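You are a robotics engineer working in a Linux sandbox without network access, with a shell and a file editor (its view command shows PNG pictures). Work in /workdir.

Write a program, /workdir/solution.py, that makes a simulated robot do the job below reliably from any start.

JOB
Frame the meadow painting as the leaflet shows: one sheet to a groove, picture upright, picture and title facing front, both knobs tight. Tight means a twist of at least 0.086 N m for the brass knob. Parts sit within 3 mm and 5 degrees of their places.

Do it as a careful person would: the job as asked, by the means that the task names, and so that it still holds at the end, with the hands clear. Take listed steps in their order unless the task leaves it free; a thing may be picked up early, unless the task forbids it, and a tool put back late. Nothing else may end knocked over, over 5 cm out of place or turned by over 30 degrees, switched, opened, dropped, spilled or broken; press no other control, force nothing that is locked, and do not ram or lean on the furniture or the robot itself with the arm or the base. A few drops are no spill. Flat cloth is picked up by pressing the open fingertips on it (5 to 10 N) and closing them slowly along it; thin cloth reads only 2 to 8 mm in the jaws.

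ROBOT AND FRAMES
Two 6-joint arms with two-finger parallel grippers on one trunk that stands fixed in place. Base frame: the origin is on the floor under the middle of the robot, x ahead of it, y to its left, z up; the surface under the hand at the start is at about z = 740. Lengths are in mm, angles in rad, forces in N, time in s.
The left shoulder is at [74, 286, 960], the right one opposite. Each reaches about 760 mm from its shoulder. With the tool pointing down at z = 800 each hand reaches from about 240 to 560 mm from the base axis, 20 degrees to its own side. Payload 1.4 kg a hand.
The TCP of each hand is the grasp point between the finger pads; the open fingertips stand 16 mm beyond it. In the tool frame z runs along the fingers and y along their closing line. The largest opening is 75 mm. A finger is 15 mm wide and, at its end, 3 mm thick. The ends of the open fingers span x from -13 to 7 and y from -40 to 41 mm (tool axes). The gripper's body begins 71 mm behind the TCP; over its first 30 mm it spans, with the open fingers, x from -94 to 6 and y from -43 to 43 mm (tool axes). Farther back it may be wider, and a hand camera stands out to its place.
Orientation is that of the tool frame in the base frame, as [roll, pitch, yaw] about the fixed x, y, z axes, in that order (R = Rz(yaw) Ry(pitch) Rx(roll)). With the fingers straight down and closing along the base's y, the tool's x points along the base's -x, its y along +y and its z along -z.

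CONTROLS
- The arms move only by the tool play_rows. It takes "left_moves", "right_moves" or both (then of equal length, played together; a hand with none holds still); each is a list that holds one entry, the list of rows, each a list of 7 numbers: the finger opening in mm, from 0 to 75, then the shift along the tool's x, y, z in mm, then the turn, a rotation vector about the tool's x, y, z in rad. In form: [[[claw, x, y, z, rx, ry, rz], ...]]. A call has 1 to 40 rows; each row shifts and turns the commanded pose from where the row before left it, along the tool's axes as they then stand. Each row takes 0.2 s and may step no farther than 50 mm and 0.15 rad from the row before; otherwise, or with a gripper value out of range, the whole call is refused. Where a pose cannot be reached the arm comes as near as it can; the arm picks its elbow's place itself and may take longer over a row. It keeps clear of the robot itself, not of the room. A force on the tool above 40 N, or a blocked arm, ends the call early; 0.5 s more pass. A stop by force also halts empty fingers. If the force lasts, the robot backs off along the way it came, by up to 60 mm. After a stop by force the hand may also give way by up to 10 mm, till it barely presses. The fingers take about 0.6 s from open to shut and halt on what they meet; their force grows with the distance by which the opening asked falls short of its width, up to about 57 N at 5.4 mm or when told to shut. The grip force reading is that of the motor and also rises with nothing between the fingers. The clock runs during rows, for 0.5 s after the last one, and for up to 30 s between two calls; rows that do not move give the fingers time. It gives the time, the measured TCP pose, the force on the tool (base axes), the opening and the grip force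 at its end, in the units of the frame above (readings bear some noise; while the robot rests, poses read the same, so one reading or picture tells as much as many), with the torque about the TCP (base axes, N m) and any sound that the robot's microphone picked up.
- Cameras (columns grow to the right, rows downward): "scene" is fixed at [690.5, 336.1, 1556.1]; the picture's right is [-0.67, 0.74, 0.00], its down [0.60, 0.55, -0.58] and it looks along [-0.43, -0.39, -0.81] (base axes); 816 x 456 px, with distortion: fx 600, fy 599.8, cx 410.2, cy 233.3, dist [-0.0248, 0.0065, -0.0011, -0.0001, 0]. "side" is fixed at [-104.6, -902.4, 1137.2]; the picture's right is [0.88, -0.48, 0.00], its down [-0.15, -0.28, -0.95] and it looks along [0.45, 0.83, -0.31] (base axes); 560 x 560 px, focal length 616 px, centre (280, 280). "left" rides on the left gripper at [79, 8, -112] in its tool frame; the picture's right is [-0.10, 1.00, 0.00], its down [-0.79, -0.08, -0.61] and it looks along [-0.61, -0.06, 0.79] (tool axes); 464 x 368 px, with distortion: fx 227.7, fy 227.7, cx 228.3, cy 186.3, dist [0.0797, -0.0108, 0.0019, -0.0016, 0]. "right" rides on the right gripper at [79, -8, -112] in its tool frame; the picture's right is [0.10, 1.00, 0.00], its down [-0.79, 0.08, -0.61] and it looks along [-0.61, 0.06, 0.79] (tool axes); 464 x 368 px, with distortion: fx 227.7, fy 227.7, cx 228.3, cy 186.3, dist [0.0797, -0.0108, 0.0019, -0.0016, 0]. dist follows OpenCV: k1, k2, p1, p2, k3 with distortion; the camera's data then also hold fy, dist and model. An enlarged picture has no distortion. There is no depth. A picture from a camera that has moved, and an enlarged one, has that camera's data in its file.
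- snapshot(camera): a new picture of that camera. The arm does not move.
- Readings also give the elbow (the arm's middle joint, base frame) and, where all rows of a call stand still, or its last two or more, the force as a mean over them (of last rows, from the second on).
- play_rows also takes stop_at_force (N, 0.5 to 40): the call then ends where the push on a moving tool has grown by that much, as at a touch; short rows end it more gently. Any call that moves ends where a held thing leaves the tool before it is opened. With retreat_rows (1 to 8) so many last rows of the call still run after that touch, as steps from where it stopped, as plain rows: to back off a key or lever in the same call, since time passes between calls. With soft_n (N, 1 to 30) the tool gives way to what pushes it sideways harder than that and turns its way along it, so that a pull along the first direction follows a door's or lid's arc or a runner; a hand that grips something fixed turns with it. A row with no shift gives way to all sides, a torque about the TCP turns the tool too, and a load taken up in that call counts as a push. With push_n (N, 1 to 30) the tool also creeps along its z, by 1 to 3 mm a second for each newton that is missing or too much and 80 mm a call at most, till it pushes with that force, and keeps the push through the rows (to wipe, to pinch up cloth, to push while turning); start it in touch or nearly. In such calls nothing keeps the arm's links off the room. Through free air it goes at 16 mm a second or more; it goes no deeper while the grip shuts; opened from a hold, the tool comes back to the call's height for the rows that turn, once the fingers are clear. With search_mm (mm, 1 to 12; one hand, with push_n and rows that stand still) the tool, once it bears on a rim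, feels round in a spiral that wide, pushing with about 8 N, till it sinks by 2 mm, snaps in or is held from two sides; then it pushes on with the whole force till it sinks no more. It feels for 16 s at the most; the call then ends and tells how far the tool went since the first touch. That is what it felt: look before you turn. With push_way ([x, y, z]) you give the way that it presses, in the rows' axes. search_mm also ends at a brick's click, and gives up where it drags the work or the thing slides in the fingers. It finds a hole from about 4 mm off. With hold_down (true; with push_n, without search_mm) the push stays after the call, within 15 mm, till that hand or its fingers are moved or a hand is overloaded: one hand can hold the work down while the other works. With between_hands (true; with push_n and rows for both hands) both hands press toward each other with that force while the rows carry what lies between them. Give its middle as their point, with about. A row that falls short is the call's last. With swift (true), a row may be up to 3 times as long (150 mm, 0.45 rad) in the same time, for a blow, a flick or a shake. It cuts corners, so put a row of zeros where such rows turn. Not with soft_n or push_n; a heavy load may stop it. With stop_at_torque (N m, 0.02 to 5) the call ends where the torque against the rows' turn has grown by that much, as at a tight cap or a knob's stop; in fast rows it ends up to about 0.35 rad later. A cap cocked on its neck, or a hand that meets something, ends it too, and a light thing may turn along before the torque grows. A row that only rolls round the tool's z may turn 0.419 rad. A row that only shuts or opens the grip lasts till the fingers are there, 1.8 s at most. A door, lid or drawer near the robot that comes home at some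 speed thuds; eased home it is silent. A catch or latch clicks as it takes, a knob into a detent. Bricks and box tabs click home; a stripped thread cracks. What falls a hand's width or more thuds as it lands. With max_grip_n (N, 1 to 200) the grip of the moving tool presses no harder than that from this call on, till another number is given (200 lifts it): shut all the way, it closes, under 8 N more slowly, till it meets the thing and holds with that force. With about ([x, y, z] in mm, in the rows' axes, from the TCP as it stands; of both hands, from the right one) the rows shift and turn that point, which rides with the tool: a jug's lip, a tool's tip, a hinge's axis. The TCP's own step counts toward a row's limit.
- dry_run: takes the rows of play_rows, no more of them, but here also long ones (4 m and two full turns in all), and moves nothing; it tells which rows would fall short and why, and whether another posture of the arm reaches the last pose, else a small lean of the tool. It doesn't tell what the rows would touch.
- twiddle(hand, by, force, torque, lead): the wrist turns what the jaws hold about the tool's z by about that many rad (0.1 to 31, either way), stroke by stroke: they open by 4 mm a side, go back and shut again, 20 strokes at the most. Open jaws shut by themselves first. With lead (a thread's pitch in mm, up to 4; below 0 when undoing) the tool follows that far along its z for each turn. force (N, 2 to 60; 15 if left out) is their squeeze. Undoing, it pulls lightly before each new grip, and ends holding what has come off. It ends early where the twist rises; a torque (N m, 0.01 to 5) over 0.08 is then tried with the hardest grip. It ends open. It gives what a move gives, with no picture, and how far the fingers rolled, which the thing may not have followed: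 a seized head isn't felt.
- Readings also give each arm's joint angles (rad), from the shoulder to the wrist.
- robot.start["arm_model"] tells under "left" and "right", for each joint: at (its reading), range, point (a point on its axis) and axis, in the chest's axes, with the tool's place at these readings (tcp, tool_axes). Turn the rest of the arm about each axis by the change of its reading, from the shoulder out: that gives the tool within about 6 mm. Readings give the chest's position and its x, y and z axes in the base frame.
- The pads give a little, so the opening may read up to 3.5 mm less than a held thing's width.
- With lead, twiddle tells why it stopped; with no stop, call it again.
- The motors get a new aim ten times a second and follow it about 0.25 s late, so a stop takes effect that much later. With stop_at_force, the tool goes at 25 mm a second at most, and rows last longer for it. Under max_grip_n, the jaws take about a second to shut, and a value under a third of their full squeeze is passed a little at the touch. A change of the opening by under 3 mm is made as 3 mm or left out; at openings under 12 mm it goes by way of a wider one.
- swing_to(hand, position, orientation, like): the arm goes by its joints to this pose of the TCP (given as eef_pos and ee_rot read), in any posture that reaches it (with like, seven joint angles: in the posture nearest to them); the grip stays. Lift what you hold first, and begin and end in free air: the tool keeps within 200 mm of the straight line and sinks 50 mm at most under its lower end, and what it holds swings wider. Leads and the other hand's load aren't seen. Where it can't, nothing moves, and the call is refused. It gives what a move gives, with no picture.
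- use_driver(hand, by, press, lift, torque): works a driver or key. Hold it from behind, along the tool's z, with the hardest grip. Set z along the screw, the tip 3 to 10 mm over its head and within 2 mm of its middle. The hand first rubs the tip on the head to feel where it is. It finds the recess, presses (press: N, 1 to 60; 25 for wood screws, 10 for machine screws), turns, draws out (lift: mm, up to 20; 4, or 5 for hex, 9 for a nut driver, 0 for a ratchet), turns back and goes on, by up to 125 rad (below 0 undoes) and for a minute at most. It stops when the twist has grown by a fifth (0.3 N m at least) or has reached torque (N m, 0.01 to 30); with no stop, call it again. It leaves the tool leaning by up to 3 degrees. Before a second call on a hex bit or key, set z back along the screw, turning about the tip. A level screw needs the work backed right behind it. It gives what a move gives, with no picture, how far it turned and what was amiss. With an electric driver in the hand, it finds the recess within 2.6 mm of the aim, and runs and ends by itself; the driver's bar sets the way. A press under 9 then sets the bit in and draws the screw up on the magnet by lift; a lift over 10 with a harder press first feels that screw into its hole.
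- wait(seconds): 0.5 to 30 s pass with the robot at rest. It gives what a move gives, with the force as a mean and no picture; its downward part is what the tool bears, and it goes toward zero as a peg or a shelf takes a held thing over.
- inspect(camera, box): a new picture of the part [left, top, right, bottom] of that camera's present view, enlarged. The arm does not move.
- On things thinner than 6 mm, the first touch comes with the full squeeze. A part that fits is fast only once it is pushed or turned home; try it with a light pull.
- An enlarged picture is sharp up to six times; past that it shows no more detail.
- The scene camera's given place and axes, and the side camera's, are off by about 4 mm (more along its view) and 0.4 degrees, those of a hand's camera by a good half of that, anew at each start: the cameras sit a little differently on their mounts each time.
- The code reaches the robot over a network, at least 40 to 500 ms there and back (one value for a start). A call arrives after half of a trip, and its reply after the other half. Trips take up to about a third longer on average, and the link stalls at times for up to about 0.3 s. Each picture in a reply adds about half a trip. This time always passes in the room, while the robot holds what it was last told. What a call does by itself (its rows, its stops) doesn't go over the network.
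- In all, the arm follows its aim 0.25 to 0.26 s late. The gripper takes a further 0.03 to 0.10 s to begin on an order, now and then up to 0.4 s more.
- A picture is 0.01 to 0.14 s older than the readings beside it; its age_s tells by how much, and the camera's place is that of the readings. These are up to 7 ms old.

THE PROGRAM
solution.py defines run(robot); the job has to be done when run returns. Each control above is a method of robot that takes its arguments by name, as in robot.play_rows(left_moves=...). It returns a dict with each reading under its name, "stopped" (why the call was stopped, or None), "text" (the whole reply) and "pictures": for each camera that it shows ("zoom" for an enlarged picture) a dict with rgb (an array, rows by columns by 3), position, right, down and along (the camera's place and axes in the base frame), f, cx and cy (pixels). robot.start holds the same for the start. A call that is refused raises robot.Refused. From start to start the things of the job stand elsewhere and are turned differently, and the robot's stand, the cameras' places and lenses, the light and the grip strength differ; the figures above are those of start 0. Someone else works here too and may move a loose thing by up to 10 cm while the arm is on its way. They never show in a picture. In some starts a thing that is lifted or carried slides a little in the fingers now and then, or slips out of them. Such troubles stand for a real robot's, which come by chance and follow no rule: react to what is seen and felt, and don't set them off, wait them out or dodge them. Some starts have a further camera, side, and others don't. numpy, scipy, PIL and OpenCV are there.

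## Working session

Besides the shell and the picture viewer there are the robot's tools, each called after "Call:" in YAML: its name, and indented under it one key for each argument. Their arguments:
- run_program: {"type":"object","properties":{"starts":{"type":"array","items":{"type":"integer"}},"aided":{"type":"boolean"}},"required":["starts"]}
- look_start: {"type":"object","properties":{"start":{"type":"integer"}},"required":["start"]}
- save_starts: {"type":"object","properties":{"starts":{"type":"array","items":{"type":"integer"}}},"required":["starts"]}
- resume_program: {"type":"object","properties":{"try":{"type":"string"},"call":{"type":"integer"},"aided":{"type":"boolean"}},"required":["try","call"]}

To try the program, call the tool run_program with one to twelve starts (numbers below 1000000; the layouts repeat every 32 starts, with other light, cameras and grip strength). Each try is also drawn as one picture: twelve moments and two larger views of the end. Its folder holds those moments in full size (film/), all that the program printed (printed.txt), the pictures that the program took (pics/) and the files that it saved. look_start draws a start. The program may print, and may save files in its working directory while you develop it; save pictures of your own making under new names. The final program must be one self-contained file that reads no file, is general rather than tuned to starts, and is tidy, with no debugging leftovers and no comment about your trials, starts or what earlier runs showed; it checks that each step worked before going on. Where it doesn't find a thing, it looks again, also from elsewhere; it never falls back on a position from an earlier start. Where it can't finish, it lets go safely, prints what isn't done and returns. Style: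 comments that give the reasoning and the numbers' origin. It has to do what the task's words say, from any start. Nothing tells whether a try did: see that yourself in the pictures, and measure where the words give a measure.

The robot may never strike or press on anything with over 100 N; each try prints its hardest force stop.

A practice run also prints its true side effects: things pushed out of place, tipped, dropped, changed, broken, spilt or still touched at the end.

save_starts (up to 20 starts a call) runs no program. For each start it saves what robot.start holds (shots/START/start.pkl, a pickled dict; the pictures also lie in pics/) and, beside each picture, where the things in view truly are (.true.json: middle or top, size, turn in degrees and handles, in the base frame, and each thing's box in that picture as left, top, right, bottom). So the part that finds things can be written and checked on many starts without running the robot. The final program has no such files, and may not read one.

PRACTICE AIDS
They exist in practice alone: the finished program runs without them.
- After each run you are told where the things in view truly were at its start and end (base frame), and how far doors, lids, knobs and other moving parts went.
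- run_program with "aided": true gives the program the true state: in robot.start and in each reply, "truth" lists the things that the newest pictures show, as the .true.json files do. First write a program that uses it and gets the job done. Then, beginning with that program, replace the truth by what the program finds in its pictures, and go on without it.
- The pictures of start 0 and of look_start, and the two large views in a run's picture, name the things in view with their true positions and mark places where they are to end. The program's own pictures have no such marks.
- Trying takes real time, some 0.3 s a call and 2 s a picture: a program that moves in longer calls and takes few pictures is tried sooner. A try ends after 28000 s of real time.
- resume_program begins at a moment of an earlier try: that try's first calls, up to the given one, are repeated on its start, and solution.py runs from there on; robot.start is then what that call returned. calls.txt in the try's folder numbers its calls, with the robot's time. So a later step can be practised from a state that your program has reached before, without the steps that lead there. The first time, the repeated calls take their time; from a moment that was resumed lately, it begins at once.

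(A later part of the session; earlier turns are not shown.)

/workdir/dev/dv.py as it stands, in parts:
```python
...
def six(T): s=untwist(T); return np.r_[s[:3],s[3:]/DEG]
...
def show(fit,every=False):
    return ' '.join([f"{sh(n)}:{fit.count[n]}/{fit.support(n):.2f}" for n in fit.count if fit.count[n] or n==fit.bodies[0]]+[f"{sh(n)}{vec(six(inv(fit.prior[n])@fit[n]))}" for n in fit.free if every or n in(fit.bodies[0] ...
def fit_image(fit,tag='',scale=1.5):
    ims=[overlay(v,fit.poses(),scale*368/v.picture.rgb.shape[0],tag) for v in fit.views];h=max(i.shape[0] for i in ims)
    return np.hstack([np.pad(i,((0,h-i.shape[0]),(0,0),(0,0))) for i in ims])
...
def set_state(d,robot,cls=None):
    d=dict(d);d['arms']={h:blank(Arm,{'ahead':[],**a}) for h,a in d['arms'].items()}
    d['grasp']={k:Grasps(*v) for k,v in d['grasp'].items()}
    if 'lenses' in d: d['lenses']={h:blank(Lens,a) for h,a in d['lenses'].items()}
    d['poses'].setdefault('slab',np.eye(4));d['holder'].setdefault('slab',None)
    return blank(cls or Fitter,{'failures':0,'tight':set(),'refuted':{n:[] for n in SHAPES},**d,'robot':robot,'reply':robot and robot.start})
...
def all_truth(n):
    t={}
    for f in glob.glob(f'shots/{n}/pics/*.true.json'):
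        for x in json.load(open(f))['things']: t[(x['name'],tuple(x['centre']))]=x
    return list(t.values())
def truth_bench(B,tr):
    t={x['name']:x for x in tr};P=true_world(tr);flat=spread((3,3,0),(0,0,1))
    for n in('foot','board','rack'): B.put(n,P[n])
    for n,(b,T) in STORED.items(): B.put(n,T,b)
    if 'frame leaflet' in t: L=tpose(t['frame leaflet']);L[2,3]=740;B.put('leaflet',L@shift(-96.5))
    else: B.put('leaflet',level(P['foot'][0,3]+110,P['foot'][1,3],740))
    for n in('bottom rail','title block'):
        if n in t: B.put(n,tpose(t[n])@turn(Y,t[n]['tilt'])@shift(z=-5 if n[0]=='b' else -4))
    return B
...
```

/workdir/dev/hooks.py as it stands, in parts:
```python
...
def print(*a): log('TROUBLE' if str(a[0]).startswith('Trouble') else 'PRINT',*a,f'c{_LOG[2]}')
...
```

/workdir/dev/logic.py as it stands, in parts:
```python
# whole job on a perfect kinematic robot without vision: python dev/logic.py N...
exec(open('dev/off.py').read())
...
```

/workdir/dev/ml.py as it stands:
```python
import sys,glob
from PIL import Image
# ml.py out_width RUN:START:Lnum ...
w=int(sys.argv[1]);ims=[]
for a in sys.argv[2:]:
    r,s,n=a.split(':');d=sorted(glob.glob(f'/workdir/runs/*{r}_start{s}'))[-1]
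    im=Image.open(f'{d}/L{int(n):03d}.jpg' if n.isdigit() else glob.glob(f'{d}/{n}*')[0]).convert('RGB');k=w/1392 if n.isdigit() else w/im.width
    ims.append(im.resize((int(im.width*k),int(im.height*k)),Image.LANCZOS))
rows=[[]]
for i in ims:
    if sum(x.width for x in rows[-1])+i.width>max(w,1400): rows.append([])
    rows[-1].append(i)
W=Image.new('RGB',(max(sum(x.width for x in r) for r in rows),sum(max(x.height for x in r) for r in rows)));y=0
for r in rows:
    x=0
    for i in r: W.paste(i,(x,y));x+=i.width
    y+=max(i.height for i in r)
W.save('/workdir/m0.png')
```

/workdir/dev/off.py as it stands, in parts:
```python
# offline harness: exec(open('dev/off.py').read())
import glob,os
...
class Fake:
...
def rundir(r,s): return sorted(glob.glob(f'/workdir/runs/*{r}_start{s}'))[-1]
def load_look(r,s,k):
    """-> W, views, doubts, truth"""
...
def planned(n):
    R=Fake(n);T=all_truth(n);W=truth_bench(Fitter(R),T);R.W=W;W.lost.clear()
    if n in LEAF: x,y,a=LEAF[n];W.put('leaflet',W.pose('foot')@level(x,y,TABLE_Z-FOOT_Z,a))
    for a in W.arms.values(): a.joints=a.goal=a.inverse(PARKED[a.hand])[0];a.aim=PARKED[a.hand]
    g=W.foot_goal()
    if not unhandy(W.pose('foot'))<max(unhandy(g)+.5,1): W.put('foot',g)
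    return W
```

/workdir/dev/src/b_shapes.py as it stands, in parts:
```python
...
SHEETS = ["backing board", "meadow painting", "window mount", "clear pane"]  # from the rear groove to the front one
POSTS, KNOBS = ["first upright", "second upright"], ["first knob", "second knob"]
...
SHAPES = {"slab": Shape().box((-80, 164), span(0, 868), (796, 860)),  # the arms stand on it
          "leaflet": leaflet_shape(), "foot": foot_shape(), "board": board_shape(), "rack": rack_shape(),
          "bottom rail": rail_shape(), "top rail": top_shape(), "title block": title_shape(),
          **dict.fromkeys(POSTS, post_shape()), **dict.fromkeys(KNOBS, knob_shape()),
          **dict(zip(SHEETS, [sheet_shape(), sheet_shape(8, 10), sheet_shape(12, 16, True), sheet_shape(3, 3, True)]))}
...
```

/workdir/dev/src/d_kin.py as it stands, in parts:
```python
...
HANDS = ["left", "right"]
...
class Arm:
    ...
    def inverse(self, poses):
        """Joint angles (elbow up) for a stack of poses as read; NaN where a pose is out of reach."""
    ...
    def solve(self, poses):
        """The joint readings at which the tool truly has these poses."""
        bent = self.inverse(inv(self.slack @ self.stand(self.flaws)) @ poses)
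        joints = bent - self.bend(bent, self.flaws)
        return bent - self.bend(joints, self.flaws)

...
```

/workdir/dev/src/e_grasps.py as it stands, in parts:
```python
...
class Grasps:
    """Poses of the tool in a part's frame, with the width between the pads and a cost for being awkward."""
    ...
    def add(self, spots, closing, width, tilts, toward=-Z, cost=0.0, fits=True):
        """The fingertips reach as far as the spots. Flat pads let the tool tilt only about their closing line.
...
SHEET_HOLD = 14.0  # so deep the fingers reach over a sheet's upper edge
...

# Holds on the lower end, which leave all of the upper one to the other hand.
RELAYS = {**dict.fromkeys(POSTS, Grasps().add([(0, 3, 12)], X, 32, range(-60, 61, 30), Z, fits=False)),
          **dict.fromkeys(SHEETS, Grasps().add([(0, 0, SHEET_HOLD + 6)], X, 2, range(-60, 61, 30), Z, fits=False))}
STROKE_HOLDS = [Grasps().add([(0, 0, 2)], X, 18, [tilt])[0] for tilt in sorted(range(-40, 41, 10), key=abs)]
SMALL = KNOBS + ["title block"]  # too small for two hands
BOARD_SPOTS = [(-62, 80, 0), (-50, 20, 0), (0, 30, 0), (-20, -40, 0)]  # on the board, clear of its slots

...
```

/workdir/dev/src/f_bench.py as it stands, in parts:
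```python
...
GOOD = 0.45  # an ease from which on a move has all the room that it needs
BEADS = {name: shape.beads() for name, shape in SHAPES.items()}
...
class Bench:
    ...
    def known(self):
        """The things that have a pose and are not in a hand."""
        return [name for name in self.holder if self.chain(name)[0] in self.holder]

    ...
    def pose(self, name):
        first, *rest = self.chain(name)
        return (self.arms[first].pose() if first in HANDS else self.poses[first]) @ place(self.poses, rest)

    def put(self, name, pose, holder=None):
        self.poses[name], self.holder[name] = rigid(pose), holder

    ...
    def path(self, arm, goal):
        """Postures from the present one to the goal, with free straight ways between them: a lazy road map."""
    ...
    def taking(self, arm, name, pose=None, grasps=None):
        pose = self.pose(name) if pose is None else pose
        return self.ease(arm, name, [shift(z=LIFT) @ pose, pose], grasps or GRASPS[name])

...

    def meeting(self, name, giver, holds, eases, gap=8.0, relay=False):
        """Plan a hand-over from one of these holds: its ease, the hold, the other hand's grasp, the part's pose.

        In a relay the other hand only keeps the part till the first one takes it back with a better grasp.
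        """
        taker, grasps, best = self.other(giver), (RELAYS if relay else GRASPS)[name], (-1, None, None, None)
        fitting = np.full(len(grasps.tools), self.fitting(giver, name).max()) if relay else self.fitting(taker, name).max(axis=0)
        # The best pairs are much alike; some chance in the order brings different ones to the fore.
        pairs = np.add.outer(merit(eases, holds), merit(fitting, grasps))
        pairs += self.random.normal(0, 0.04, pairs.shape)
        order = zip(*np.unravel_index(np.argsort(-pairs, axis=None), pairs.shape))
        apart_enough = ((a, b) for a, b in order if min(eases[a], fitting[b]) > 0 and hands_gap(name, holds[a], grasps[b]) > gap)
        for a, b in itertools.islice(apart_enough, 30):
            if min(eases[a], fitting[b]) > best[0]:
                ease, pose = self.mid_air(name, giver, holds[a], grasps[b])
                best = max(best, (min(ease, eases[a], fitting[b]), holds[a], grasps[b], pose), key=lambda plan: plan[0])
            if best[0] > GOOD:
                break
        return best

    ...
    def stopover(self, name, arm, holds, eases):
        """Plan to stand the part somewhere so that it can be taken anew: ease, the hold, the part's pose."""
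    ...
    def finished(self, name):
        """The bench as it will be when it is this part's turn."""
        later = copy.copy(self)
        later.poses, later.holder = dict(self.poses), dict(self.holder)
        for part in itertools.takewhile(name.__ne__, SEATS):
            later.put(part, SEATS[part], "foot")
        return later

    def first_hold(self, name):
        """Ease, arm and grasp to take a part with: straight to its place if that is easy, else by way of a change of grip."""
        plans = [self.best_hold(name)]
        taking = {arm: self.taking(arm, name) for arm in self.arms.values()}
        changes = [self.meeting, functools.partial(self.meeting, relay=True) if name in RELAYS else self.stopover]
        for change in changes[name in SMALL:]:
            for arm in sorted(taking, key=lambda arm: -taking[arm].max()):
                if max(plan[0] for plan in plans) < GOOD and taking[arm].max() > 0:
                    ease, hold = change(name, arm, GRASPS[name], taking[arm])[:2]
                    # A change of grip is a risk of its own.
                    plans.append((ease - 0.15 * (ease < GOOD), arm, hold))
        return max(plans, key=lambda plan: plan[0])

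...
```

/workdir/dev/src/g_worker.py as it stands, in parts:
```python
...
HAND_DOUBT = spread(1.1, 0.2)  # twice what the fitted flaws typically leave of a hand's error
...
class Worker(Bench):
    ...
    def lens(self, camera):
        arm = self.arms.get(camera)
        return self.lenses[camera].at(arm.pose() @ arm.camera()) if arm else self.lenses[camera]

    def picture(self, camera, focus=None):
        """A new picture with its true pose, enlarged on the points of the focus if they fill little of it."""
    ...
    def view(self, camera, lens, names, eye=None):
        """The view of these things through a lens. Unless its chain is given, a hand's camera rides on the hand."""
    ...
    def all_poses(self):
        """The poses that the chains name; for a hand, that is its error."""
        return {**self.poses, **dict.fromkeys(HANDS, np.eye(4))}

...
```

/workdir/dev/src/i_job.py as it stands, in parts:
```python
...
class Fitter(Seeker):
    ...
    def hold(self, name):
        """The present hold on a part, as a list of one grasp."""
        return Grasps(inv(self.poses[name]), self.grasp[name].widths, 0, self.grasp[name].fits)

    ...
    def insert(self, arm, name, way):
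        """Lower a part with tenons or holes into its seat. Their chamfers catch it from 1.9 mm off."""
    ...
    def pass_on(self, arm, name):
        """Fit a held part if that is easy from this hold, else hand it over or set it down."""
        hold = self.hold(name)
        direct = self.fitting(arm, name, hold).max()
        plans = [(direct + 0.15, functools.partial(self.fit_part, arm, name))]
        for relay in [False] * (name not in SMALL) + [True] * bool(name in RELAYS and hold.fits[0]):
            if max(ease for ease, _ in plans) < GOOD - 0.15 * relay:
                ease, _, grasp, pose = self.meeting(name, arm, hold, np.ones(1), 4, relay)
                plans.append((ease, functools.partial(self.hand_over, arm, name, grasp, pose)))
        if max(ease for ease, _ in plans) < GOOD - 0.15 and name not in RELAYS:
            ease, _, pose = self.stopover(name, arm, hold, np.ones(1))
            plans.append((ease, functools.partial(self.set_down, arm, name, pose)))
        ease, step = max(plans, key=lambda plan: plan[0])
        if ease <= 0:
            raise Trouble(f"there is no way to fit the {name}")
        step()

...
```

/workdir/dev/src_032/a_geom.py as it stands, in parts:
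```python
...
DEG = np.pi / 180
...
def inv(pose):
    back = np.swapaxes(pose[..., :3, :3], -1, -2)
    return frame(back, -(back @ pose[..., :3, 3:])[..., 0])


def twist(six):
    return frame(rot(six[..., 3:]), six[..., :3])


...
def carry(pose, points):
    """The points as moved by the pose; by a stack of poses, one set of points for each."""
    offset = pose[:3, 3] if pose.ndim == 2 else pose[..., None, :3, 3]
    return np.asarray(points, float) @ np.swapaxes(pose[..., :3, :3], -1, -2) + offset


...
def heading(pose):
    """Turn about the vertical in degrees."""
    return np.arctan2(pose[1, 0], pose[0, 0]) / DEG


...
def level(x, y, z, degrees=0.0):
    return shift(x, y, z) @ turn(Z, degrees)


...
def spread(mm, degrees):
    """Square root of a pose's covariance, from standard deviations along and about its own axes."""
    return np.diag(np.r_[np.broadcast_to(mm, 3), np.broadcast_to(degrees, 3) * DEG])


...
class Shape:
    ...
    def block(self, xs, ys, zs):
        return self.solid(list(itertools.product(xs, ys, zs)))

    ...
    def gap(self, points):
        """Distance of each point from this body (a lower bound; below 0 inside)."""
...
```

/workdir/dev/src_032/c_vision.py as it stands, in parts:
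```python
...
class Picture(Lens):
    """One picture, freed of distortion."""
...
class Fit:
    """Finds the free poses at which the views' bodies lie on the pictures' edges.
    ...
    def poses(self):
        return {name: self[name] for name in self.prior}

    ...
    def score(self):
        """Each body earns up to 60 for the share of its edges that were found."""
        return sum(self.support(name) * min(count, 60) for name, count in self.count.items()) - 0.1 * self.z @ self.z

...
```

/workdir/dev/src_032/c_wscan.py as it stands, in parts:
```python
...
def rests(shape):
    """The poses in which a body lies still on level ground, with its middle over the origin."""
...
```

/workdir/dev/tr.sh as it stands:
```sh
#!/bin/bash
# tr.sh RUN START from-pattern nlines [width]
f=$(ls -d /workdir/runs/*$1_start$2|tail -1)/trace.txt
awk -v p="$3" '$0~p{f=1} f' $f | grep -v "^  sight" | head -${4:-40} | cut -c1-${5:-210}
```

```bash
cd /workdir; . dev/env; cat > dev/t_title.py <<'EOF'
exec(open('dev/off.py').read())
n='title block';rng=np.random.default_rng(int(sys.argv[1]));R=rests(SHAPES[n]);tally={}
for s in map(int,sys.argv[2:]):
    W=planned(s).finished(n);p0=W.pose(n)[:2,3]
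    for k,kind in((1,'stand'),(2,'back'),(0,'plate'),(1,'stand'),(2,'back')):
        while True:
            d=rng.uniform(-100,100,2);P=level(*(p0+d),740,rng.uniform(-180,180))@R[k]
            if np.linalg.norm(d)<100 and P[0,3]>195 and min(SHAPES[t].gap(carry(inv(W.pose(t)),carry(P,BEADS[n]))).min() for t in W.known() if t!=n)>12: break
        W.put(n,P);t=time.time();e=W.first_hold(n)[0];tk=max(W.taking(a,n).max() for a in W.arms.values())
        tally.setdefault(kind,[]).append(e>0)
        if e<=0: print(s,kind,P[:2,3].round(),round(heading(P@inv(R[k]))),'ease %.2f taking %.2f'%(e,tk),'%.0fs'%(time.time()-t),'foot',W.pose('foot')[:2,3].round(),flush=True)
print({k:(sum(v),len(v)) for k,v in tally.items()})
EOF
python -c "
import pickle
print([n for n in range(52) if __import__('os').path.exists(f'shots/{n}/start.pkl') and 'side' not in pickle.load(open(f'shots/{n}/start.pkl','rb'))['pictures']])"
(timeout 550 python dev/t_title.py 0 0 1 2 3 4 5 6 7 8 9 > /tmp/a.txt 2>&1 &  timeout 550 python dev/t_title.py 1 10 11 12 13 14 15 16 17 18 19 > /tmp/b.txt 2>&1; wait); cat /tmp/a.txt /tmp/b.txt
```

```text
[]
0 plate [ 223. -141.] 179 ease -1.00 taking 1.00 6s foot [ 430. -126.]
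1 plate [ 232. -134.] -159 ease -1.00 taking 1.00 5s foot [430. -36.]
2 plate [301. -44.] 0 ease -1.00 taking 1.00 7s foot [430. -93.]
3 plate [ 270. -275.] 168 ease -1.00 taking 1.00 3s foot [430. -26.]
4 back [637.  52.] 19 ease -1.00 taking -0.14 0s foot [430.  57.]
4 plate [527. 160.] -164 ease -1.00 taking -0.15 0s foot [430.  57.]
5 plate [258. -41.] 88 ease -1.00 taking 1.00 5s foot [440.  16.]
6 plate [ 209. -166.] -149 ease -1.00 taking 1.00 5s foot [ 430. -116.]
7 plate [288. -31.] 96 ease -1.00 taking 1.00 7s foot [430. -51.]
8 plate [ 196. -178.] -79 ease -1.00 taking -0.21 0s foot [430.   3.]
9 plate [237.  60.] 71 ease -1.00 taking 1.00 6s foot [430.  17.]
{'stand': (np.int64(20), 20), 'back': (np.int64(19), 20), 'plate': (np.int64(0), 10)}
10 plate [234. -15.] -71 ease -1.00 taking 1.00 7s foot [430. -22.]
11 plate [ 303. -115.] 44 ease -1.00 taking 1.00 6s foot [435. -67.]
12 plate [ 295. -249.] 109 ease -1.00 taking 1.00 7s foot [ 430. -122.]
13 plate [ 218. -112.] -43 ease -1.00 taking 1.00 5s foot [430. -16.]
14 plate [308. -21.] -48 ease -1.00 taking 1.00 7s foot [438.  34.]
15 plate [ 277. -113.] -132 ease -1.00 taking 1.00 7s foot [ 445. -140.]
16 plate [ 527. -174.] -77 ease -1.00 taking 1.00 3s foot [ 430. -130.]
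17 plate [277. -73.] 165 ease -1.00 taking 1.00 7s foot [430.  53.]
18 plate [ 593. -278.] -138 ease -1.00 taking -0.57 0s foot [430. -53.]
19 plate [281. -46.] 110 ease -1.00 taking 1.00 6s foot [430. -98.]
{'stand': (np.int64(20), 20), 'back': (np.int64(20), 20), 'plate': (np.int64(0), 10)}
```

```bash
cd /workdir; cat > /tmp/e3.py <<'EOF'
import sys;sys.path.insert(0,'dev');from sub import sub
sub('e_grasps.py','''# Holds on the lower end, which leave all of the upper one to the other hand.
RELAYS = {**dict.fromkeys(POSTS, Grasps().add([(0, 3, 12)], X, 32, range(-60, 61, 30), Z, fits=False)),
          **dict.fromkeys(SHEETS, Grasps().add([(0, 0, SHEET_HOLD + 6)], X, 2, range(-60, 61, 30), Z, fits=False))}''',
'''# Holds for the other hand to keep a part by: the lower end of a tall one, and the middle of the title block.
RELAYS = {**dict.fromkeys(POSTS, Grasps().add([(0, 3, 12)], X, 32, range(-60, 61, 30), Z, fits=False)),
          **dict.fromkeys(SHEETS, Grasps().add([(0, 0, SHEET_HOLD + 6)], X, 2, range(-60, 61, 30), Z, fits=False)),
          "title block": Grasps().add([(0, 0, -3)], X, 16, range(-30, 31, 15), fits=False)}''')
sub('e_grasps.py','''SMALL = KNOBS + ["title block"]  # too small for two hands
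''','''SMALL = KNOBS + ["title block"]  # too small to be handed over to a grasp that fits them
TALL = POSTS + SHEETS  # they do not stand by themselves
''')
sub('f_bench.py','''        changes = [self.meeting, functools.partial(self.meeting, relay=True) if name in RELAYS else self.stopover]
        for change in changes[name in SMALL:]:
            for arm in sorted(taking, key=lambda arm: -taking[arm].max()):
                if max(plan[0] for plan in plans) < GOOD and taking[arm].max() > 0:
''','''        for change, enough in self.changes(name):
            for arm in sorted(taking, key=lambda arm: -taking[arm].max()):
                if max(plan[0] for plan in plans) < enough and taking[arm].max() > 0:
''')
sub('f_bench.py','''    def first_hold(self, name):''','''    def changes(self, name, relay=True):
        """The planners for a change of grip, plainest first, each with the ease from which on it is not needed."""
        found = [(self.meeting, GOOD)] * (name not in SMALL) + [(self.stopover, GOOD)] * (name not in TALL)
        return found + [(functools.partial(self.meeting, relay=True), GOOD * (name in TALL))] * (relay and name in RELAYS)

    def first_hold(self, name):''')
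sub('i_job.py','''        for relay in [False] * (name not in SMALL) + [True] * bool(name in RELAYS and hold.fits[0]):
            if max(ease for ease, _ in plans) < GOOD - 0.15 * relay:
                ease, _, grasp, pose = self.meeting(name, arm, hold, np.ones(1), 4, relay)
                plans.append((ease, functools.partial(self.hand_over, arm, name, grasp, pose)))
        if max(ease for ease, _ in plans) < GOOD - 0.15 and name not in RELAYS:
            ease, _, pose = self.stopover(name, arm, hold, np.ones(1))
            plans.append((ease, functools.partial(self.set_down, arm, name, pose)))
''','''        for k, (change, enough) in enumerate(self.changes(name, bool(hold.fits[0]) or name in SMALL)):
            # The choice of the hold rested on one of these ways; a further one has to be clearly needed.
            if max(ease for ease, _ in plans) < enough - 0.15 * bool(enough and (k or name in SMALL)):
                ease, _, *plan = change(name, arm, hold, np.ones(1))
                step = self.set_down if change == self.stopover else self.hand_over
                plans.append((ease, functools.partial(step, arm, name, *plan)))
''')
sub('i_job.py','plans = [(direct + 0.15, functools','plans = [(direct + 0.15 * (direct > 0), functools')
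sub('f_bench.py','''    def meeting(self, name, giver, holds, eases, gap=8.0, relay=False):''','''    def meeting(self, name, giver, holds, eases, relay=False):''')
sub('f_bench.py','''        apart_enough = (''','''        gap = 4 if self.holder[name] in HANDS else 8  # till the part is in the hand, its hold may still come out otherwise
        apart_enough = (''')
EOF
python /tmp/e3.py; . dev/env; grep -n "direct" dev/src/i_job.py; sed -i "s/for k,kind in((1,'stand'),(2,'back'),(0,'plate'),(1,'stand'),(2,'back')):/for k,kind in((0,'plate'),):/" dev/t_title.py; timeout 550 python dev/t_title.py 0 0 1 2 3 5 6 7
```

```text
126:        """Fit the held part and the frame. The free hand looks from new sides till no direction is left in doubt."""
181:        """How far the hand stays short of where it was sent, along a direction in the foot's frame."""
481:        direct = self.fitting(arm, name, hold).max()
482:        plans = [(direct + 0.15 * (direct > 0), functools.partial(self.fit_part, arm, name))]
6 plate [ 247. -263.] 179 ease -0.08 taking 0.07 4s foot [ 430. -116.]
{'plate': (np.int64(6), 7)}
```

```bash
cd /workdir; cat > /tmp/e4.py <<'EOF'
import sys;sys.path.insert(0,'dev');from sub import sub
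sub('i_job.py','plans = [(direct + 0.15 * (direct > 0), functools','plans = [(direct + 0.15, functools')
sub('i_job.py','''        for k, (change, enough) in enumerate(self.changes(name, bool(hold.fits[0]) or name in SMALL)):
            # The choice of the hold rested on one of these ways; a further one has to be clearly needed.
            if max(ease for ease, _ in plans) < enough - 0.15 * bool(enough and (k or name in SMALL)):
''','''        for change, enough in self.changes(name, bool(hold.fits[0]) or name in SMALL):
            # Anything but a plain hand-over takes two more grips, so it has to be clearly needed.
            if max(ease for ease, _ in plans) < min(enough, GOOD - 0.15 * (change != self.meeting)):
''')
s=open('dev/logic.py').read()
s=s.replace("    try:\n        for a in W.arms","    exec(os.environ.get('PRE',''))\n    try:\n        for a in W.arms")
open('dev/logic.py','w').write(s)
EOF
python /tmp/e4.py; . dev/env; (PRE="W.put('title block',level(250,-60,740,70*n)@rests(SHAPES['title block'])[n%2*2])" timeout 560 python dev/logic.py 2 3 5 > /tmp/a.txt 2>&1 & timeout 560 python dev/logic.py 0 7 16 4 > /tmp/b.txt 2>&1; wait); cat /tmp/a.txt /tmp/b.txt; dev/tr.sh 032 3 "STATE bottom rail" 400 170 | grep -v "settle\|^  L\|rival" | head -70
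```

```text
2 OK[] 35s calls 321 rows 2539 set_:r:bottom hand:l:backing hand:l:title set_:r:title with:l with:r
3 OK[] 29s calls 327 rows 2651 hand:r:u2 hand:l:meadow hand:r:meadow hand:l:window set_:r:title with:l with:r
5 OK[] 26s calls 321 rows 2530 hand:r:u2 hand:l:meadow hand:r:meadow set_:r:title with:l with:r
0 OK[] 21s calls 296 rows 2227 hand:l:backing set_:r:title with:l with:r
7 OK[] 20s calls 313 rows 2436 set_:l:bottom hand:l:backing set_:l:title with:l with:r
16 OK[] 17s calls 294 rows 2285 hand:r:u2 hand:l:backing with:l with:r
4 OK[] 60s calls 340 rows 2785 hand:l:u2 hand:r:bottom hand:l:backing hand:l:meadow hand:l:clear set_:r:title with:l with:r
STATE bottom rail call 445 cpu203
take right bottom rail tool[0 7 23 104 104 -38] c445
  width 31.10 of 32.00 58.80 [-0.7 0 -0.7 0 0.1 0]
set_down right bottom rail  c453
let_go right bottom rail  c458
locate bottom rail c460
  confirm bottom rail True [575.0 -70 750 0 0 174.0] -> [576. -74. 753.] h173 lean1 truth ([575.0, -72.0, 755.0], 174.0, 0) None c464
take right bottom rail tool[0 -18 23 104 104 -38] c464
  width 31.30 of 32.00 59.20 [-2.1 0 -2.5 0 0 0]
set_down right bottom rail  c475
let_go right bottom rail  c480
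locate bottom rail c482
  confirm bottom rail True [469.0 -265.0 771.0 0 0 16.0] -> [ 469. -263.  776.] h17 lean1 truth ([468.0, -262.0, 776.0], 17.0, 0) None c486
take right bottom rail tool[0 -19 24 110 110 -30] c486
  width 31.10 of 32.00 58.60 [0.2 0 -0.3 0 0 0]
fit_part right bottom rail c494
park left c494
    at bottom [-49.3 1.7 56.2 -0.5 -37.8 -0.2] err[0.6 -0.5 1.2] tilt38/38 c502
thread right bottom rail   100.60 c502
    at bottom [-39.3 0.4 55.0 -2.1 -37.7 -4.7] err[0.7 -0.2 0] tilt38/38 c510
    at bottom [-37.5 -3.0 55.6 -1.9 -37.4 -4.7] err[0.5 -0.6 0.5] tilt37/38 c519
  lag 0.34 [-0.3 0 0.3] [-0.9, -0.9, -0.1]
    at bottom [-26.7 1.7 55.4 -2.0 -37.3 -4.7] err[0.2 -0.5 0.4] tilt37/38 c530
  lag 0.26 [-0.2 -1.0 -2.0] [-3.4, -3.0, 1.3]
    at bottom [-10 1.4 54.6 -0.5 -37.5 -0.8] err[0.9 -0.5 0.5] tilt38/38 c537
    at bottom [-7.0 0.3 16.4 0 -37.7 0.1] err[-0.1 -0.6 0.3] tilt38/38 c547
let_go right bottom rail foot 14 c553
    sits bottom [-1.6 0.1 5.3 0.2 -15.5 0] err[0 -0.6 0.1] tilt16/16 c558
press bottom rail c558
  above 5.32
park right c558
TROUBLE Trouble: the bottom rail is not where it should be. c562
withdraw left c562
retreat left c562
withdraw right c563
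retreat right c563
locate bottom rail c564
  confirm bottom rail True [444.0 -23.0 767.0 0 -15.0 2.0] -> [444. -28. 774.] h-0 lean15 truth ([443.0, -20.0, 772.0], 182.0, 16) None c568
STATE bottom rail call 568 cpu230
TROUBLE Trouble: there is no way to take the bottom rail. c568
withdraw left c568
retreat left c568
withdraw right c569
retreat right c569
STATE bottom rail call 570 cpu231
TROUBLE Trouble: there is no way to take the bottom rail. c570
withdraw left c570
retreat left c570
withdraw right c571
retreat right c571
STATE bottom rail call 572 cpu231
TROUBLE Trouble: there is no way to take the bottom rail. c572
withdraw left c572
retreat left c572
withdraw right c573
retreat right c573
STATE bottom rail call 574 cpu231
TROUBLE Trouble: there is no way to take the bottom rail. c574
PRINT Giving up: 5 tries at one step have failed. c574
finish left c574
withdraw left c574
retreat left c574
park left c575
finish right c576
withdraw right c576
retreat right c576
park right c577
PRINT Not done: bottom rail, backing board, meadow painting, window mount, clear pane, top rail, first knob, second knob, title block. c578
END c578 cpu232
```

```bash
cd /workdir; dev/tr.sh 032 3 "^let_go right bottom rail foot" 26 230 | grep "^  L\|rival"
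```

```text
  L062 ri+le+si bottom:340/0.87 foot:345/0.88 u1:193/0.84 u2:270/0.92 bottom[-1.6 0.1 5.3 0.2 -15.5 0] foot[0.3 -0.1 0 0 0 0]
  L063 le bottom:84/0.61 foot:143/0.79 u1:63/0.80 u2:91/0.92 bottom[-1.8 -0.2 -5.3 -0.3 9.7 0] foot[-1.1 0.6 0 0 0 0.4]
    rival 112/0.47 s28.1 [449.0 -20 778.0 104.0 -38.0 104.0]
    rival 135/0.88 s52.9 [444.0 -23.0 766.0 -1.0 -16.0 1.0]
    rival 129/0.79 s47.4 [444.0 -30 767.0 -2.0 -15.0 1.0]
    rival 146/0.72 s43.2 [444.0 -25.0 769.0 54.0 6.0 -169.0]
    rival 111/0.57 s34.1 [434.0 -35.0 773.0 -61.0 -1.0 -168.0]
    rival 72/0.54 s32.5 [457.0 -22.0 761.0 -17.0 -36.0 -4.0]
    rival 56/0.44 s24.8 [457.0 -15.0 762.0 -20 -36.0 -5.0]
    rival 68/0.52 s31.3 [457.0 -24.0 762.0 -55.0 28.0 165.0]
    rival 48/0.96 s46.1 [444.0 -23.0 766.0 -1.0 -16.0 2.0]
    rival 59/0.98 s57.7 [445.0 -28.0 769.0 4.0 -15.0 0]
    rival 40/0.78 s31.0 [447.0 -24.0 769.0 44.0 4.0 -174.0]
  L064 confirm bottom:59/0.98 bottom[2.2 2.6 2.3 5.4 0.5 -1.0]
```

```bash
cd /workdir; . dev/env; python dev/ml.py 560 032:3:L063 032:3:L064; cat > /tmp/t4.py <<'EOF'
exec(open('dev/off.py').read())
W,views,doubts,now=load_look('032',3,63);n='bottom rail'
eyes={'left':HAND_DOUBT};poses=W.all_poses()
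for k in(1,):
    f=Fit(poses,{**eyes,**doubts},views).solve(n);print(show(f,True),f.score())
print(six(W.poses[n]),now['bottom rail'],now['frame foot'])
cv2.imwrite('m1.png',np.hstack([fit_image(f,scale=1.5),cv2.resize(views[0].picture.rgb,None,fx=1.5,fy=1.5)])[...,::-1])
EOF
python /tmp/t4.py | cut -c1-700
```

```text
bottom:86/0.62 foot:136/0.74 u1:63/0.79 u2:65/0.62 L[-0.2 -0.6 -0.1 0 -0.1 -0.1] bottom[-1.5 0 -4.3 -0.1 9.1 0] foot[0 0.7 0 0 0 -0.2] u1[0 0 0 -0.1 0.1 -0.2] u2[0 -0.1 0 0.2 -0.1 0.9] 164.65053341721648
[ 12.37   0.11   5.32   0.17 -15.5   -0.02] [{'name': 'bottom rail', 'centre': [443.0, -20.0, 772.0], 'size': [101.0, 32.0, 30.0], 'yaw': 92.0, 'tilt': 16, 'foot_top_z': [753.0, 791.0]}] [{'name': 'frame foot', 'centre': [432.0, -21.0, 751.0], 'size': [190.0, 96.0, 22.0], 'yaw': -88.0, 'tilt': 0, 'foot_top_z': [740.0, 762.0]}]Traceback (most recent call last):
  File "/workdir/dev/ml.py", line 7, in <module>
    im=Image.open(f'{d}/L{int(n):03d}.jpg' if n.isdigit() else glob.glob(f'{d}/{n}*')[0]).convert('RGB');k=w/1392 if n.isdigit() else w/im.width
       ~~~~~~~~~~^^^^^^^^^^^^^^^^^^^^^^^^^^^^^^^^^^^^^^^^^^^^^^^^^^^^^^^^^^^^^^^^^^^^^^^^
    raise UnidentifiedImageError(msg)
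PIL.UnidentifiedImageError: cannot identify image file '/workdir/runs/032_start3/L063.pkl'
```

View /workdir/m1.png

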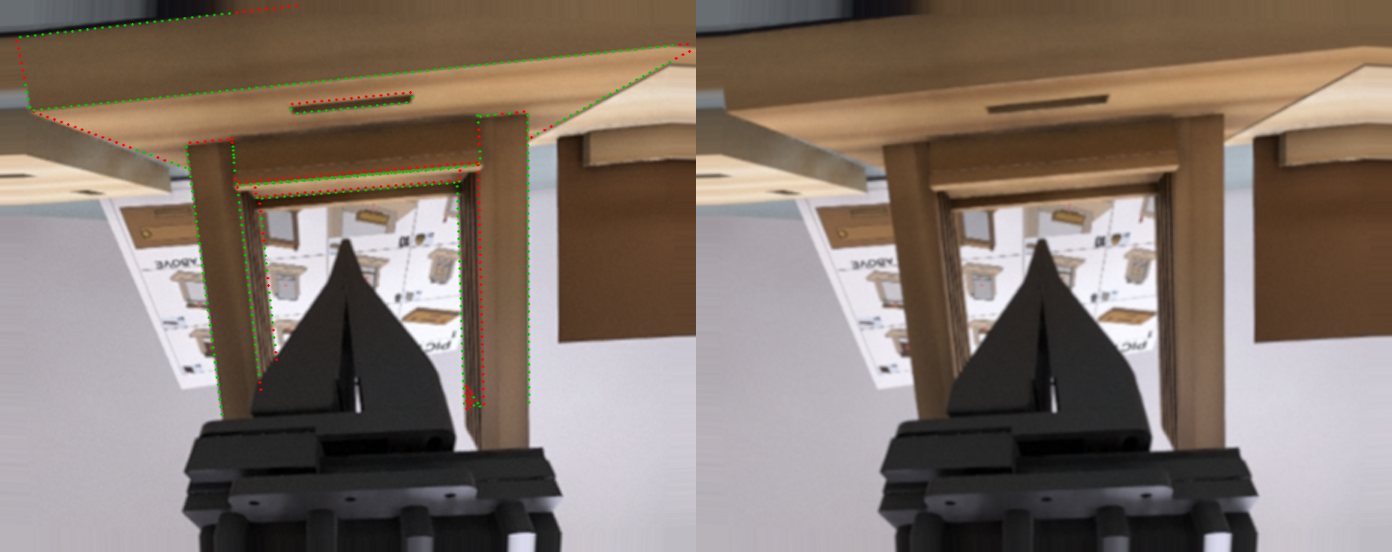

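```bash
cd /workdir; sed -i 's#glob.glob(f.{d}/{n}\*.)\[0\]#sorted(glob.glob(f"{d}/{n}*"))[0]#' dev/ml.py; dev/tr.sh 032 3 "^locate bottom rail" 400 150 | grep -v "settle\|rival" | head -62
```

```text
locate bottom rail c61
park left c61
park right c62
  suspects [290 -575.0] 0.15@245,-441 0.15@245,-455 0.15@245,-467
  suspects [520 -575.0] 0.13@600,-644 0.16@595,-614 0.11@610,-645
  suspects [290 -345.0] 0.17@292,-270 0.16@315,-266 0.16@301,-269
  suspects [520 -345.0] 0.31@587,-393 0.28@590,-398 0.29@585,-390
  suspects [290 -115.0] 0.24@246,-129 0.22@246,-129 0.23@246,-118
  suspects [520 -115.0] 0.20@528,-247 0.15@526,-227 0.14@524,-218
  suspects [290 115.0] 0.15@163,224 0.11@245,248 0.12@251,189
  suspects [520 115.0] 0.14@486,-6 0.15@484,21 0.13@485,9
  suspects [290 345.0] 0.18@234,259 0.15@251,257 0.16@218,259
  suspects [520 345.0] 0.16@387,299 0.15@387,289 0.10@407,295
  suspects [290 575.0] 0.36@421,529 0.35@421,538 0.34@420,550
  suspects [520 575.0] 0.34@421,539 0.33@420,559 0.34@421,530
  confirm bottom rail False [421.0 529.0 756.0 126.0 2.0 -126.0] -> [394. 551. 768.] h-27 lean90 truth ([584.0, -392.0, 760.0], 35.0, 14) None c89
  L005 confirm bottom:1/0.01 bottom[0 0 -0.3 0.5 -0.2 0]
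  confirm bottom rail False [420 560 756.0 126.0 2.0 -126.0] -> [415. 560. 756.] h47 lean90 truth ([584.0, -392.0, 760.0], 35.0, 14) None c91
  confirm bottom rail False [587.0 -393.0 750 0 0 -149.0] -> [ 597. -403.  755.] h9 lean14 truth ([584.0, -392.0, 760.0], 35.0, 14) None c93
  L006 confirm bottom:188/0.68 bottom[0 -0.2 0.3 0.1 -3.2 0.1]
  confirm bottom rail False [246.0 -129.0 756.0 -127.0 0 -127.0] -> [ 241. -136.  768.] h-93 lean90 truth ([584.0, -392.0, 760.0], 35.0, 14) None c95
  L007 confirm bottom:195/0.60 bottom[-0.3 0.7 0.2 -0.1 1.1 0.7]
  suspects [290 -575.0] 0.22@216,-455 0.18@217,-446 0.16@217,-463
  suspects [520 -575.0] 0.42@418,-535 0.40@411,-537 0.35@509,-534
  suspects [290 -345.0] 0.31@188,-340 0.17@175,-310 0.14@175,-310
  suspects [520 -345.0] 0.27@604,-392 0.29@596,-387 0.27@605,-392
  suspects [290 -115.0] 0.34@198,-230 0.30@198,-175 0.29@198,-175
  suspects [520 -115.0] 0.20@503,-78 0.20@503,-71 0.19@503,-88
  suspects [290 115.0] 0.47@232,145 0.45@242,158 0.46@223,133
  suspects [520 115.0] 0.26@428,164 0.30@387,156 0.22@430,173
  suspects [290 345.0] 0.25@164,288 0.26@163,280 0.23@164,283
  suspects [520 345.0] 0.22@406,242 0.22@407,228 0.18@387,231
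  suspects [290 575.0] 0.36@244,525 0.47@243,626 0.37@244,525
  suspects [520 575.0] 0.22@401,631 0.23@384,594 0.22@396,634
  confirm bottom rail False [243.0 626.0 750 0 -39.0 0] -> [261. 606. 755.] h178 lean25 truth ([584.0, -392.0, 760.0], 35.0, 14) None c121
  L008 confirm bottom:93/0.27 bottom[0.6 -3.4 2.3 -7.6 -6.6 -4.9]
  confirm bottom rail False [232.0 145.0 756.0 -28.0 -87.0 -28.0] -> [227. 127. 768.] h-128 lean90 truth ([584.0, -392.0, 760.0], 35.0, 14) None c124
  L009 confirm bottom:167/0.59 bottom[1.3 -1.9 0 0 -0.3 3.1]
  confirm bottom rail False [204.0 107.0 756.0 -28.0 -87.0 -28.0] -> [222. 111. 768.] h-130 lean90 truth ([584.0, -392.0, 760.0], 35.0, 14) None c126
  L010 confirm bottom:223/0.60 bottom[-1.2 -0.8 0 0 -0.2 3.5]
  confirm bottom rail False [163.0 230 756.0 93.0 -50 93.0] -> [158. 242. 768.] h-137 lean90 truth ([584.0, -392.0, 760.0], 35.0, 14) None c128
  L011 confirm bottom:168/0.52 bottom[0.2 -0.2 0.1 0.1 -0.2 -0.5]
TROUBLE Trouble: the bottom rail is nowhere to be seen. c128
withdraw left c128
retreat left c128
withdraw right c129
retreat right c129
locate bottom rail c130
  confirm bottom rail False [162.0 238.0 768.0 -98.0 57.0 109.0] -> [156. 230. 767.] h-27 lean46 truth ([584.0, -392.0, 760.0], 35.0, 14) None c134
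  L012 confirm bottom:44/0.19 bottom[3.6 1.3 -7.4 -2.1 -1.4 -0.8]
park left c134
park right c135
  suspects [162.0 238.0] 0.17@218,260 0.15@236,260 0.14@251,281
  confirm bottom rail False [218.0 260 750 -30 -30 -86.0] -> [205. 236. 756.] h-180 lean53 truth ([584.0, -392.0, 760.0], 35.0, 14) None c142
  L013 confirm bottom:218/0.68 bottom[1.4 -0.4 -1.0 0.6 -5.8 0.1]
  confirm bottom rail False [251.0 281.0 756.0 -127.0 0 -127.0] -> [237. 269. 757.] h-180 lean76 truth ([584.0, -392.0, 760.0], 35.0, 14) None c144
  L014 confirm bottom:224/0.66 bottom[-0.4 -0.7 -0.5 -0.2 3.9 -3.2]
park left c144
park right c145
  suspects [290 -575.0] 0.15@245,-442 0.16@245,-467 0.15@245,-451
  suspects [520 -575.0] 0.12@600,-644 0.13@598,-630 0.14@615,-610
  suspects [290 -345.0] 0.15@315,-266 0.15@291,-270 0.15@305,-268
```

```bash
cd /workdir; . dev/env; awk '/confirm bottom rail False \[420 560/{f=1} f{print} /L006/{exit}' runs/032_start3/trace.txt | cut -c1-120; grep -n "confirm bottom rail.*\[5[6-9][0-9].0 -3\|confirm bottom rail.*\[60[0-9].0 -3" runs/032_start3/trace.txt | cut -c1-170; python dev/ml.py 1392 032:3:6; ls runs/032_start3/pics | sed -n 40,60p | tr '\n' ' '
```

```text
  confirm bottom rail False [420 560 756.0 126.0 2.0 -126.0] -> [415. 560. 756.] h47 lean90 truth ([584.0, -392.0, 760.0
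    rival 165/0.62 s36.2 [610 -368.0 743.0 0 3.0 7.0]
    rival 177/0.65 s37.9 [586.0 -394.0 753.0 -24.0 -1.0 -174.0]
    rival 187/0.63 s37.0 [610 -376.0 743.0 -5.0 2.0 -169.0]
    rival 157/0.66 s39.7 [586.0 -372.0 749.0 0 4.0 4.0]
    rival 178/0.65 s37.3 [590 -388.0 752.0 -26.0 -1.0 -170]
    rival 188/0.68 s40.7 [593.0 -387.0 751.0 -26.0 -1.0 -173.0]
    rival 182/0.65 s38.9 [595.0 -393.0 750 -24.0 -2.0 -175.0]
    rival 184/0.63 s36.9 [592.0 -398.0 751.0 0 16.0 8.0]
  confirm bottom rail False [587.0 -393.0 750 0 0 -149.0] -> [ 597. -403.  755.] h9 lean14 truth ([584.0, -392.0, 760.0]
  L006 confirm bottom:188/0.68 bottom[0 -0.2 0.3 0.1 -3.2 0.1]
112:  confirm bottom rail False [587.0 -393.0 750 0 0 -149.0] -> [ 597. -403.  755.] h9 lean14 truth ([584.0, -392.0, 760.0], 35.0, 14) None c93
239:  confirm bottom rail False [587.0 -392.0 750 0 0 -149.0] -> [ 591. -392.  755.] h24 lean14 truth ([584.0, -392.0, 760.0], 35.0, 14) None c173
377:  confirm bottom rail True [584.0 -388.0 750 0 0 -149.0] -> [ 588. -392.  756.] h36 lean13 truth ([584.0, -392.0, 760.0], 35.0, 14) None c256
041_right.png 045_right.json 045_right.png 048_right.json 048_right.png 050_right.json 050_right.png 053_right.json 053_right.png 056_right.json 056_right.png 058_right.json 058_right.png 062_right.json 062_right.png 065_right.json 065_right.png 067_zoom.json 067_zoom.png 070_zoom.json 070_zoom.png 
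```

View /workdir/m0.png

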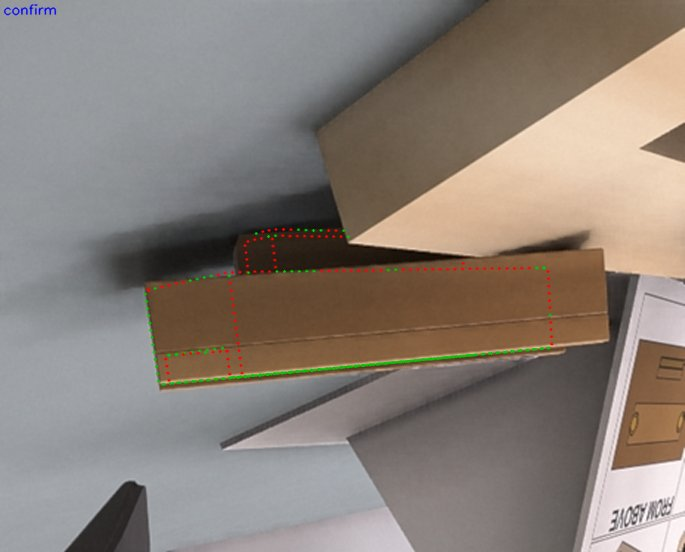

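```bash
cd /workdir; . dev/env; cat > /tmp/t5.py <<'EOF'
exec(open('dev/off.py').read())
out=[]
for s in range(20):
    R=Fake(s);W=truth_bench(Fitter(R),all_truth(s))
    out.append([int(min(SHAPES[b].gap(carry(inv(W.pose(b)),W.pose(n)[None,:3,3]))[0] for b in('foot','board','rack'))) for n in('bottom rail','title block') if n in W.holder])
print(out)
EOF
python /tmp/t5.py; grep -n "L0[89][0-9]\|confirm" runs/032_start7/trace.txt | tail -22 | cut -c1-170
```

```text
[[31, 128], [59, 54], [39, 127], [25, 69], [52, 41], [43, 97], [59, 72], [83, 76], [43, 50], [51, 143], [41, 118], [54, 90], [0, 88], [19, 62], [38, 55], [39, 112], [34, 30], [24, 46], [40, 50], [57, 58]]
146:  L006 confirm title:143/0.99 title[0.9 -0.3 -0.6 0 -2.1 -0.3]
225:  confirm bottom rail True [292.0 -115.0 750 0 0 21.0] -> [ 292. -113.  754.] h21 lean0 truth ([302.0, -116.0, 755.0], 21.0, 0) None c229
226:  L021 confirm bottom:149/0.88 bottom[0 0.4 0.4 -0.5 0.4 -0.1]
483:  L080 sc+ri k2:84/0.76 foot:81/1.00 u1:90/0.99 u2:92/0.98 top:320/0.94 bottom:74/0.99 k2[0.7 -0.2 -0.1 0.1 0.1 0] foot[0 -0.1 0 0 0 0]
487:  L081 le k2:44/0.69 top:62/0.94 k2[0 -0.1 -0.1 0.1 0 0] foot[0 -0.3 0 0 0 -0.4]
491:  L082 le k2:49/0.80 top:58/0.91 k2[0 -0.1 0 0.1 -0.1 0] foot[0.3 0.9 0 0 0 0.1]
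499:  L083 le k2:49/0.79 top:38/0.75 k2[-0.1 0 -1.2 0 -0.1 0] foot[-1.0 -0.5 0 0 0 0.2]
507:  L084 le k2:46/0.74 top:50/0.82 k2[0 -0.1 -1.4 0.1 -0.1 0] foot[0.5 -0.5 0 0 0 0]
515:  L085 le k2:49/0.79 top:54/0.87 k2[0 -0.1 -1.4 0.1 -0.1 0] foot[-0.2 -0.4 0 0 0 0.1]
521:  L086 le k2:50/0.81 top:65/0.90 k2[0 0 -0.4 0.1 -0.1 0] foot[0 -0.2 0 0 0 0]
530:  L087 le k2:52/0.85 top:77/0.92 k2[0 0 0 0 -0.1 0] foot[0.1 -0.1 0 0 0 0]
541:  L088 le title:250/0.98 title[0.3 -0.7 0.6 0.1 0.8 0.2]
546:  L089 le title:80/0.70 title[-0.5 0 -0.7 0 -0.1 -0.1]
550:  confirm title block False [245.0 90 748.0 0 0 -78.0] -> [245.  90. 752.] h-78 lean0 truth ([256.0, 170.0, 748.0], -71.0, 90) None c827
563:  confirm title block False [245.0 175.0 748.0 55.0 77.0 -55.0] -> [243. 182. 748.] h-26 lean90 truth ([256.0, 170.0, 748.0], -71.0, 90) None c834
564:  L090 confirm title:164/0.70 title[-3.7 -0.5 -2.3 -1.5 3.4 1.4]
588:  confirm title block False [245.0 175.0 748.0 54.0 78.0 -54.0] -> [243. 181. 748.] h-26 lean90 truth ([256.0, 170.0, 748.0], -71.0, 90) None c863
589:  L091 confirm title:133/0.63 title[-0.2 -3.3 -0.2 0 0.8 -0.7]
607:  confirm title block False [444.0 163.0 757.0 0 0 -178.0] -> [445. 142. 758.] h-177 lean3 truth ([256.0, 170.0, 748.0], -71.0, 90) None c867
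608:  L092 confirm title:78/0.60 title[7.6 0.5 0.7 -3.9 3.1 -1.2]
621:  confirm title block True [440 300 757.0 0 0 -179.0] -> [436. 300. 759.] h-0 lean6 truth ([256.0, 170.0, 748.0], -71.0, 90) None c871
622:  L093 confirm title:38/0.81 title[0.4 5.6 -1.5 -3.5 0.6 -0.8]
```

```bash
cd /workdir; . dev/env; python dev/ml.py 900 032:7:90 032:7:91 032:7:93; sed -n 551,563p runs/032_start7/trace.txt | cut -c1-130
```

```text
park left c827
park right c828
  suspects [245.0 90] 0.59@245,175 0.44@243,168 0.43@251,171
    rival 225/0.63 s37.6 [245.0 174.0 749.0 55.0 77.0 -55.0]
    rival 131/0.60 s35.7 [247.0 175.0 747.0 0 0 109.0]
    rival 145/0.54 s31.8 [245.0 174.0 746.0 103.0 -74.0 71.0]
    rival 225/0.63 s37.1 [244.0 173.0 749.0 55.0 77.0 -55.0]
    rival 183/0.58 s34.9 [249.0 176.0 745.0 2.0 1.0 -70]
    rival 205/0.60 s35.5 [247.0 180 756.0 56.0 74.0 -41.0]
    rival 199/0.51 s30.6 [251.0 180 755.0 55.0 81.0 -70]
    rival 164/0.70 s41.6 [251.0 171.0 745.0 9.0 -9.0 110]
    rival 150/0.43 s24.9 [247.0 173.0 754.0 -78.0 56.0 86.0]
  confirm title block False [245.0 175.0 748.0 55.0 77.0 -55.0] -> [243. 182. 748.] h-26 lean90 truth ([256.0, 170.0, 748.0], -71.
```

View /workdir/m0.png

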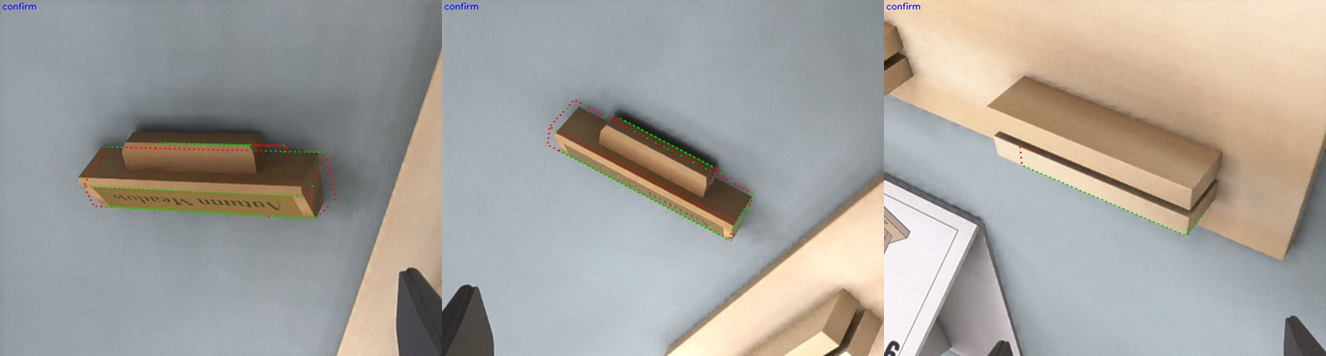

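```bash
cd /workdir; . dev/env; cat >> dev/off.py <<'EOF'
def st(r,s,c): return set_state(pickle.load(open(f'{rundir(r,s)}/state_{c}.pkl','rb'))[0],None)
def load_pic(W,r,s,c,hand):
    f=glob.glob(f'{rundir(r,s)}/pics/{c:03d}_*.json');f=[x for x in f if 'true' not in x][0];d=json.load(open(f));d['rgb']=cv2.imread(f[:-4]+'png')[...,::-1]
    P=Picture(d);a=W.arms[hand];a.slack=np.eye(4);a.joints=a.inverse(P.pose@inv(a.eye))[0];P.pose=W.lens(hand).pose;return P
EOF
ls runs/032_start7/pics | grep -E "^8[2-7].*png" | tr '\n' ' '; cat > /tmp/t6.py <<'EOF'
exec(open('dev/off.py').read())
W=st('032',7,810);n='title block';ims=[]
for c in(834,863):
    P=load_pic(W,'032',7,c,'left');W.put(n,twist(np.r_[245,174,749,np.array([55,77,-55])*DEG]))
    f=Fit(W.all_poses(),{n:spread(3,5),'left':HAND_DOUBT},[W.view('left',P,[n])]).solve();print(show(f));ims.append(fit_image(f,scale=2.2)[200:650,100:900])
cv2.imwrite('m0.png',np.hstack(ims)[...,::-1])
EOF
python /tmp/t6.py
```

```text
822_zoom.png 837_zoom.png 858_zoom.png 872_zoom.png Traceback (most recent call last):
  File "/tmp/t6.py", line 4, in <module>
    P=load_pic(W,'032',7,c,'left');W.put(n,twist(np.r_[245,174,749,np.array([55,77,-55])*DEG]))
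  File "<string>", line 40, in load_pic
IndexError: list index out of range
```

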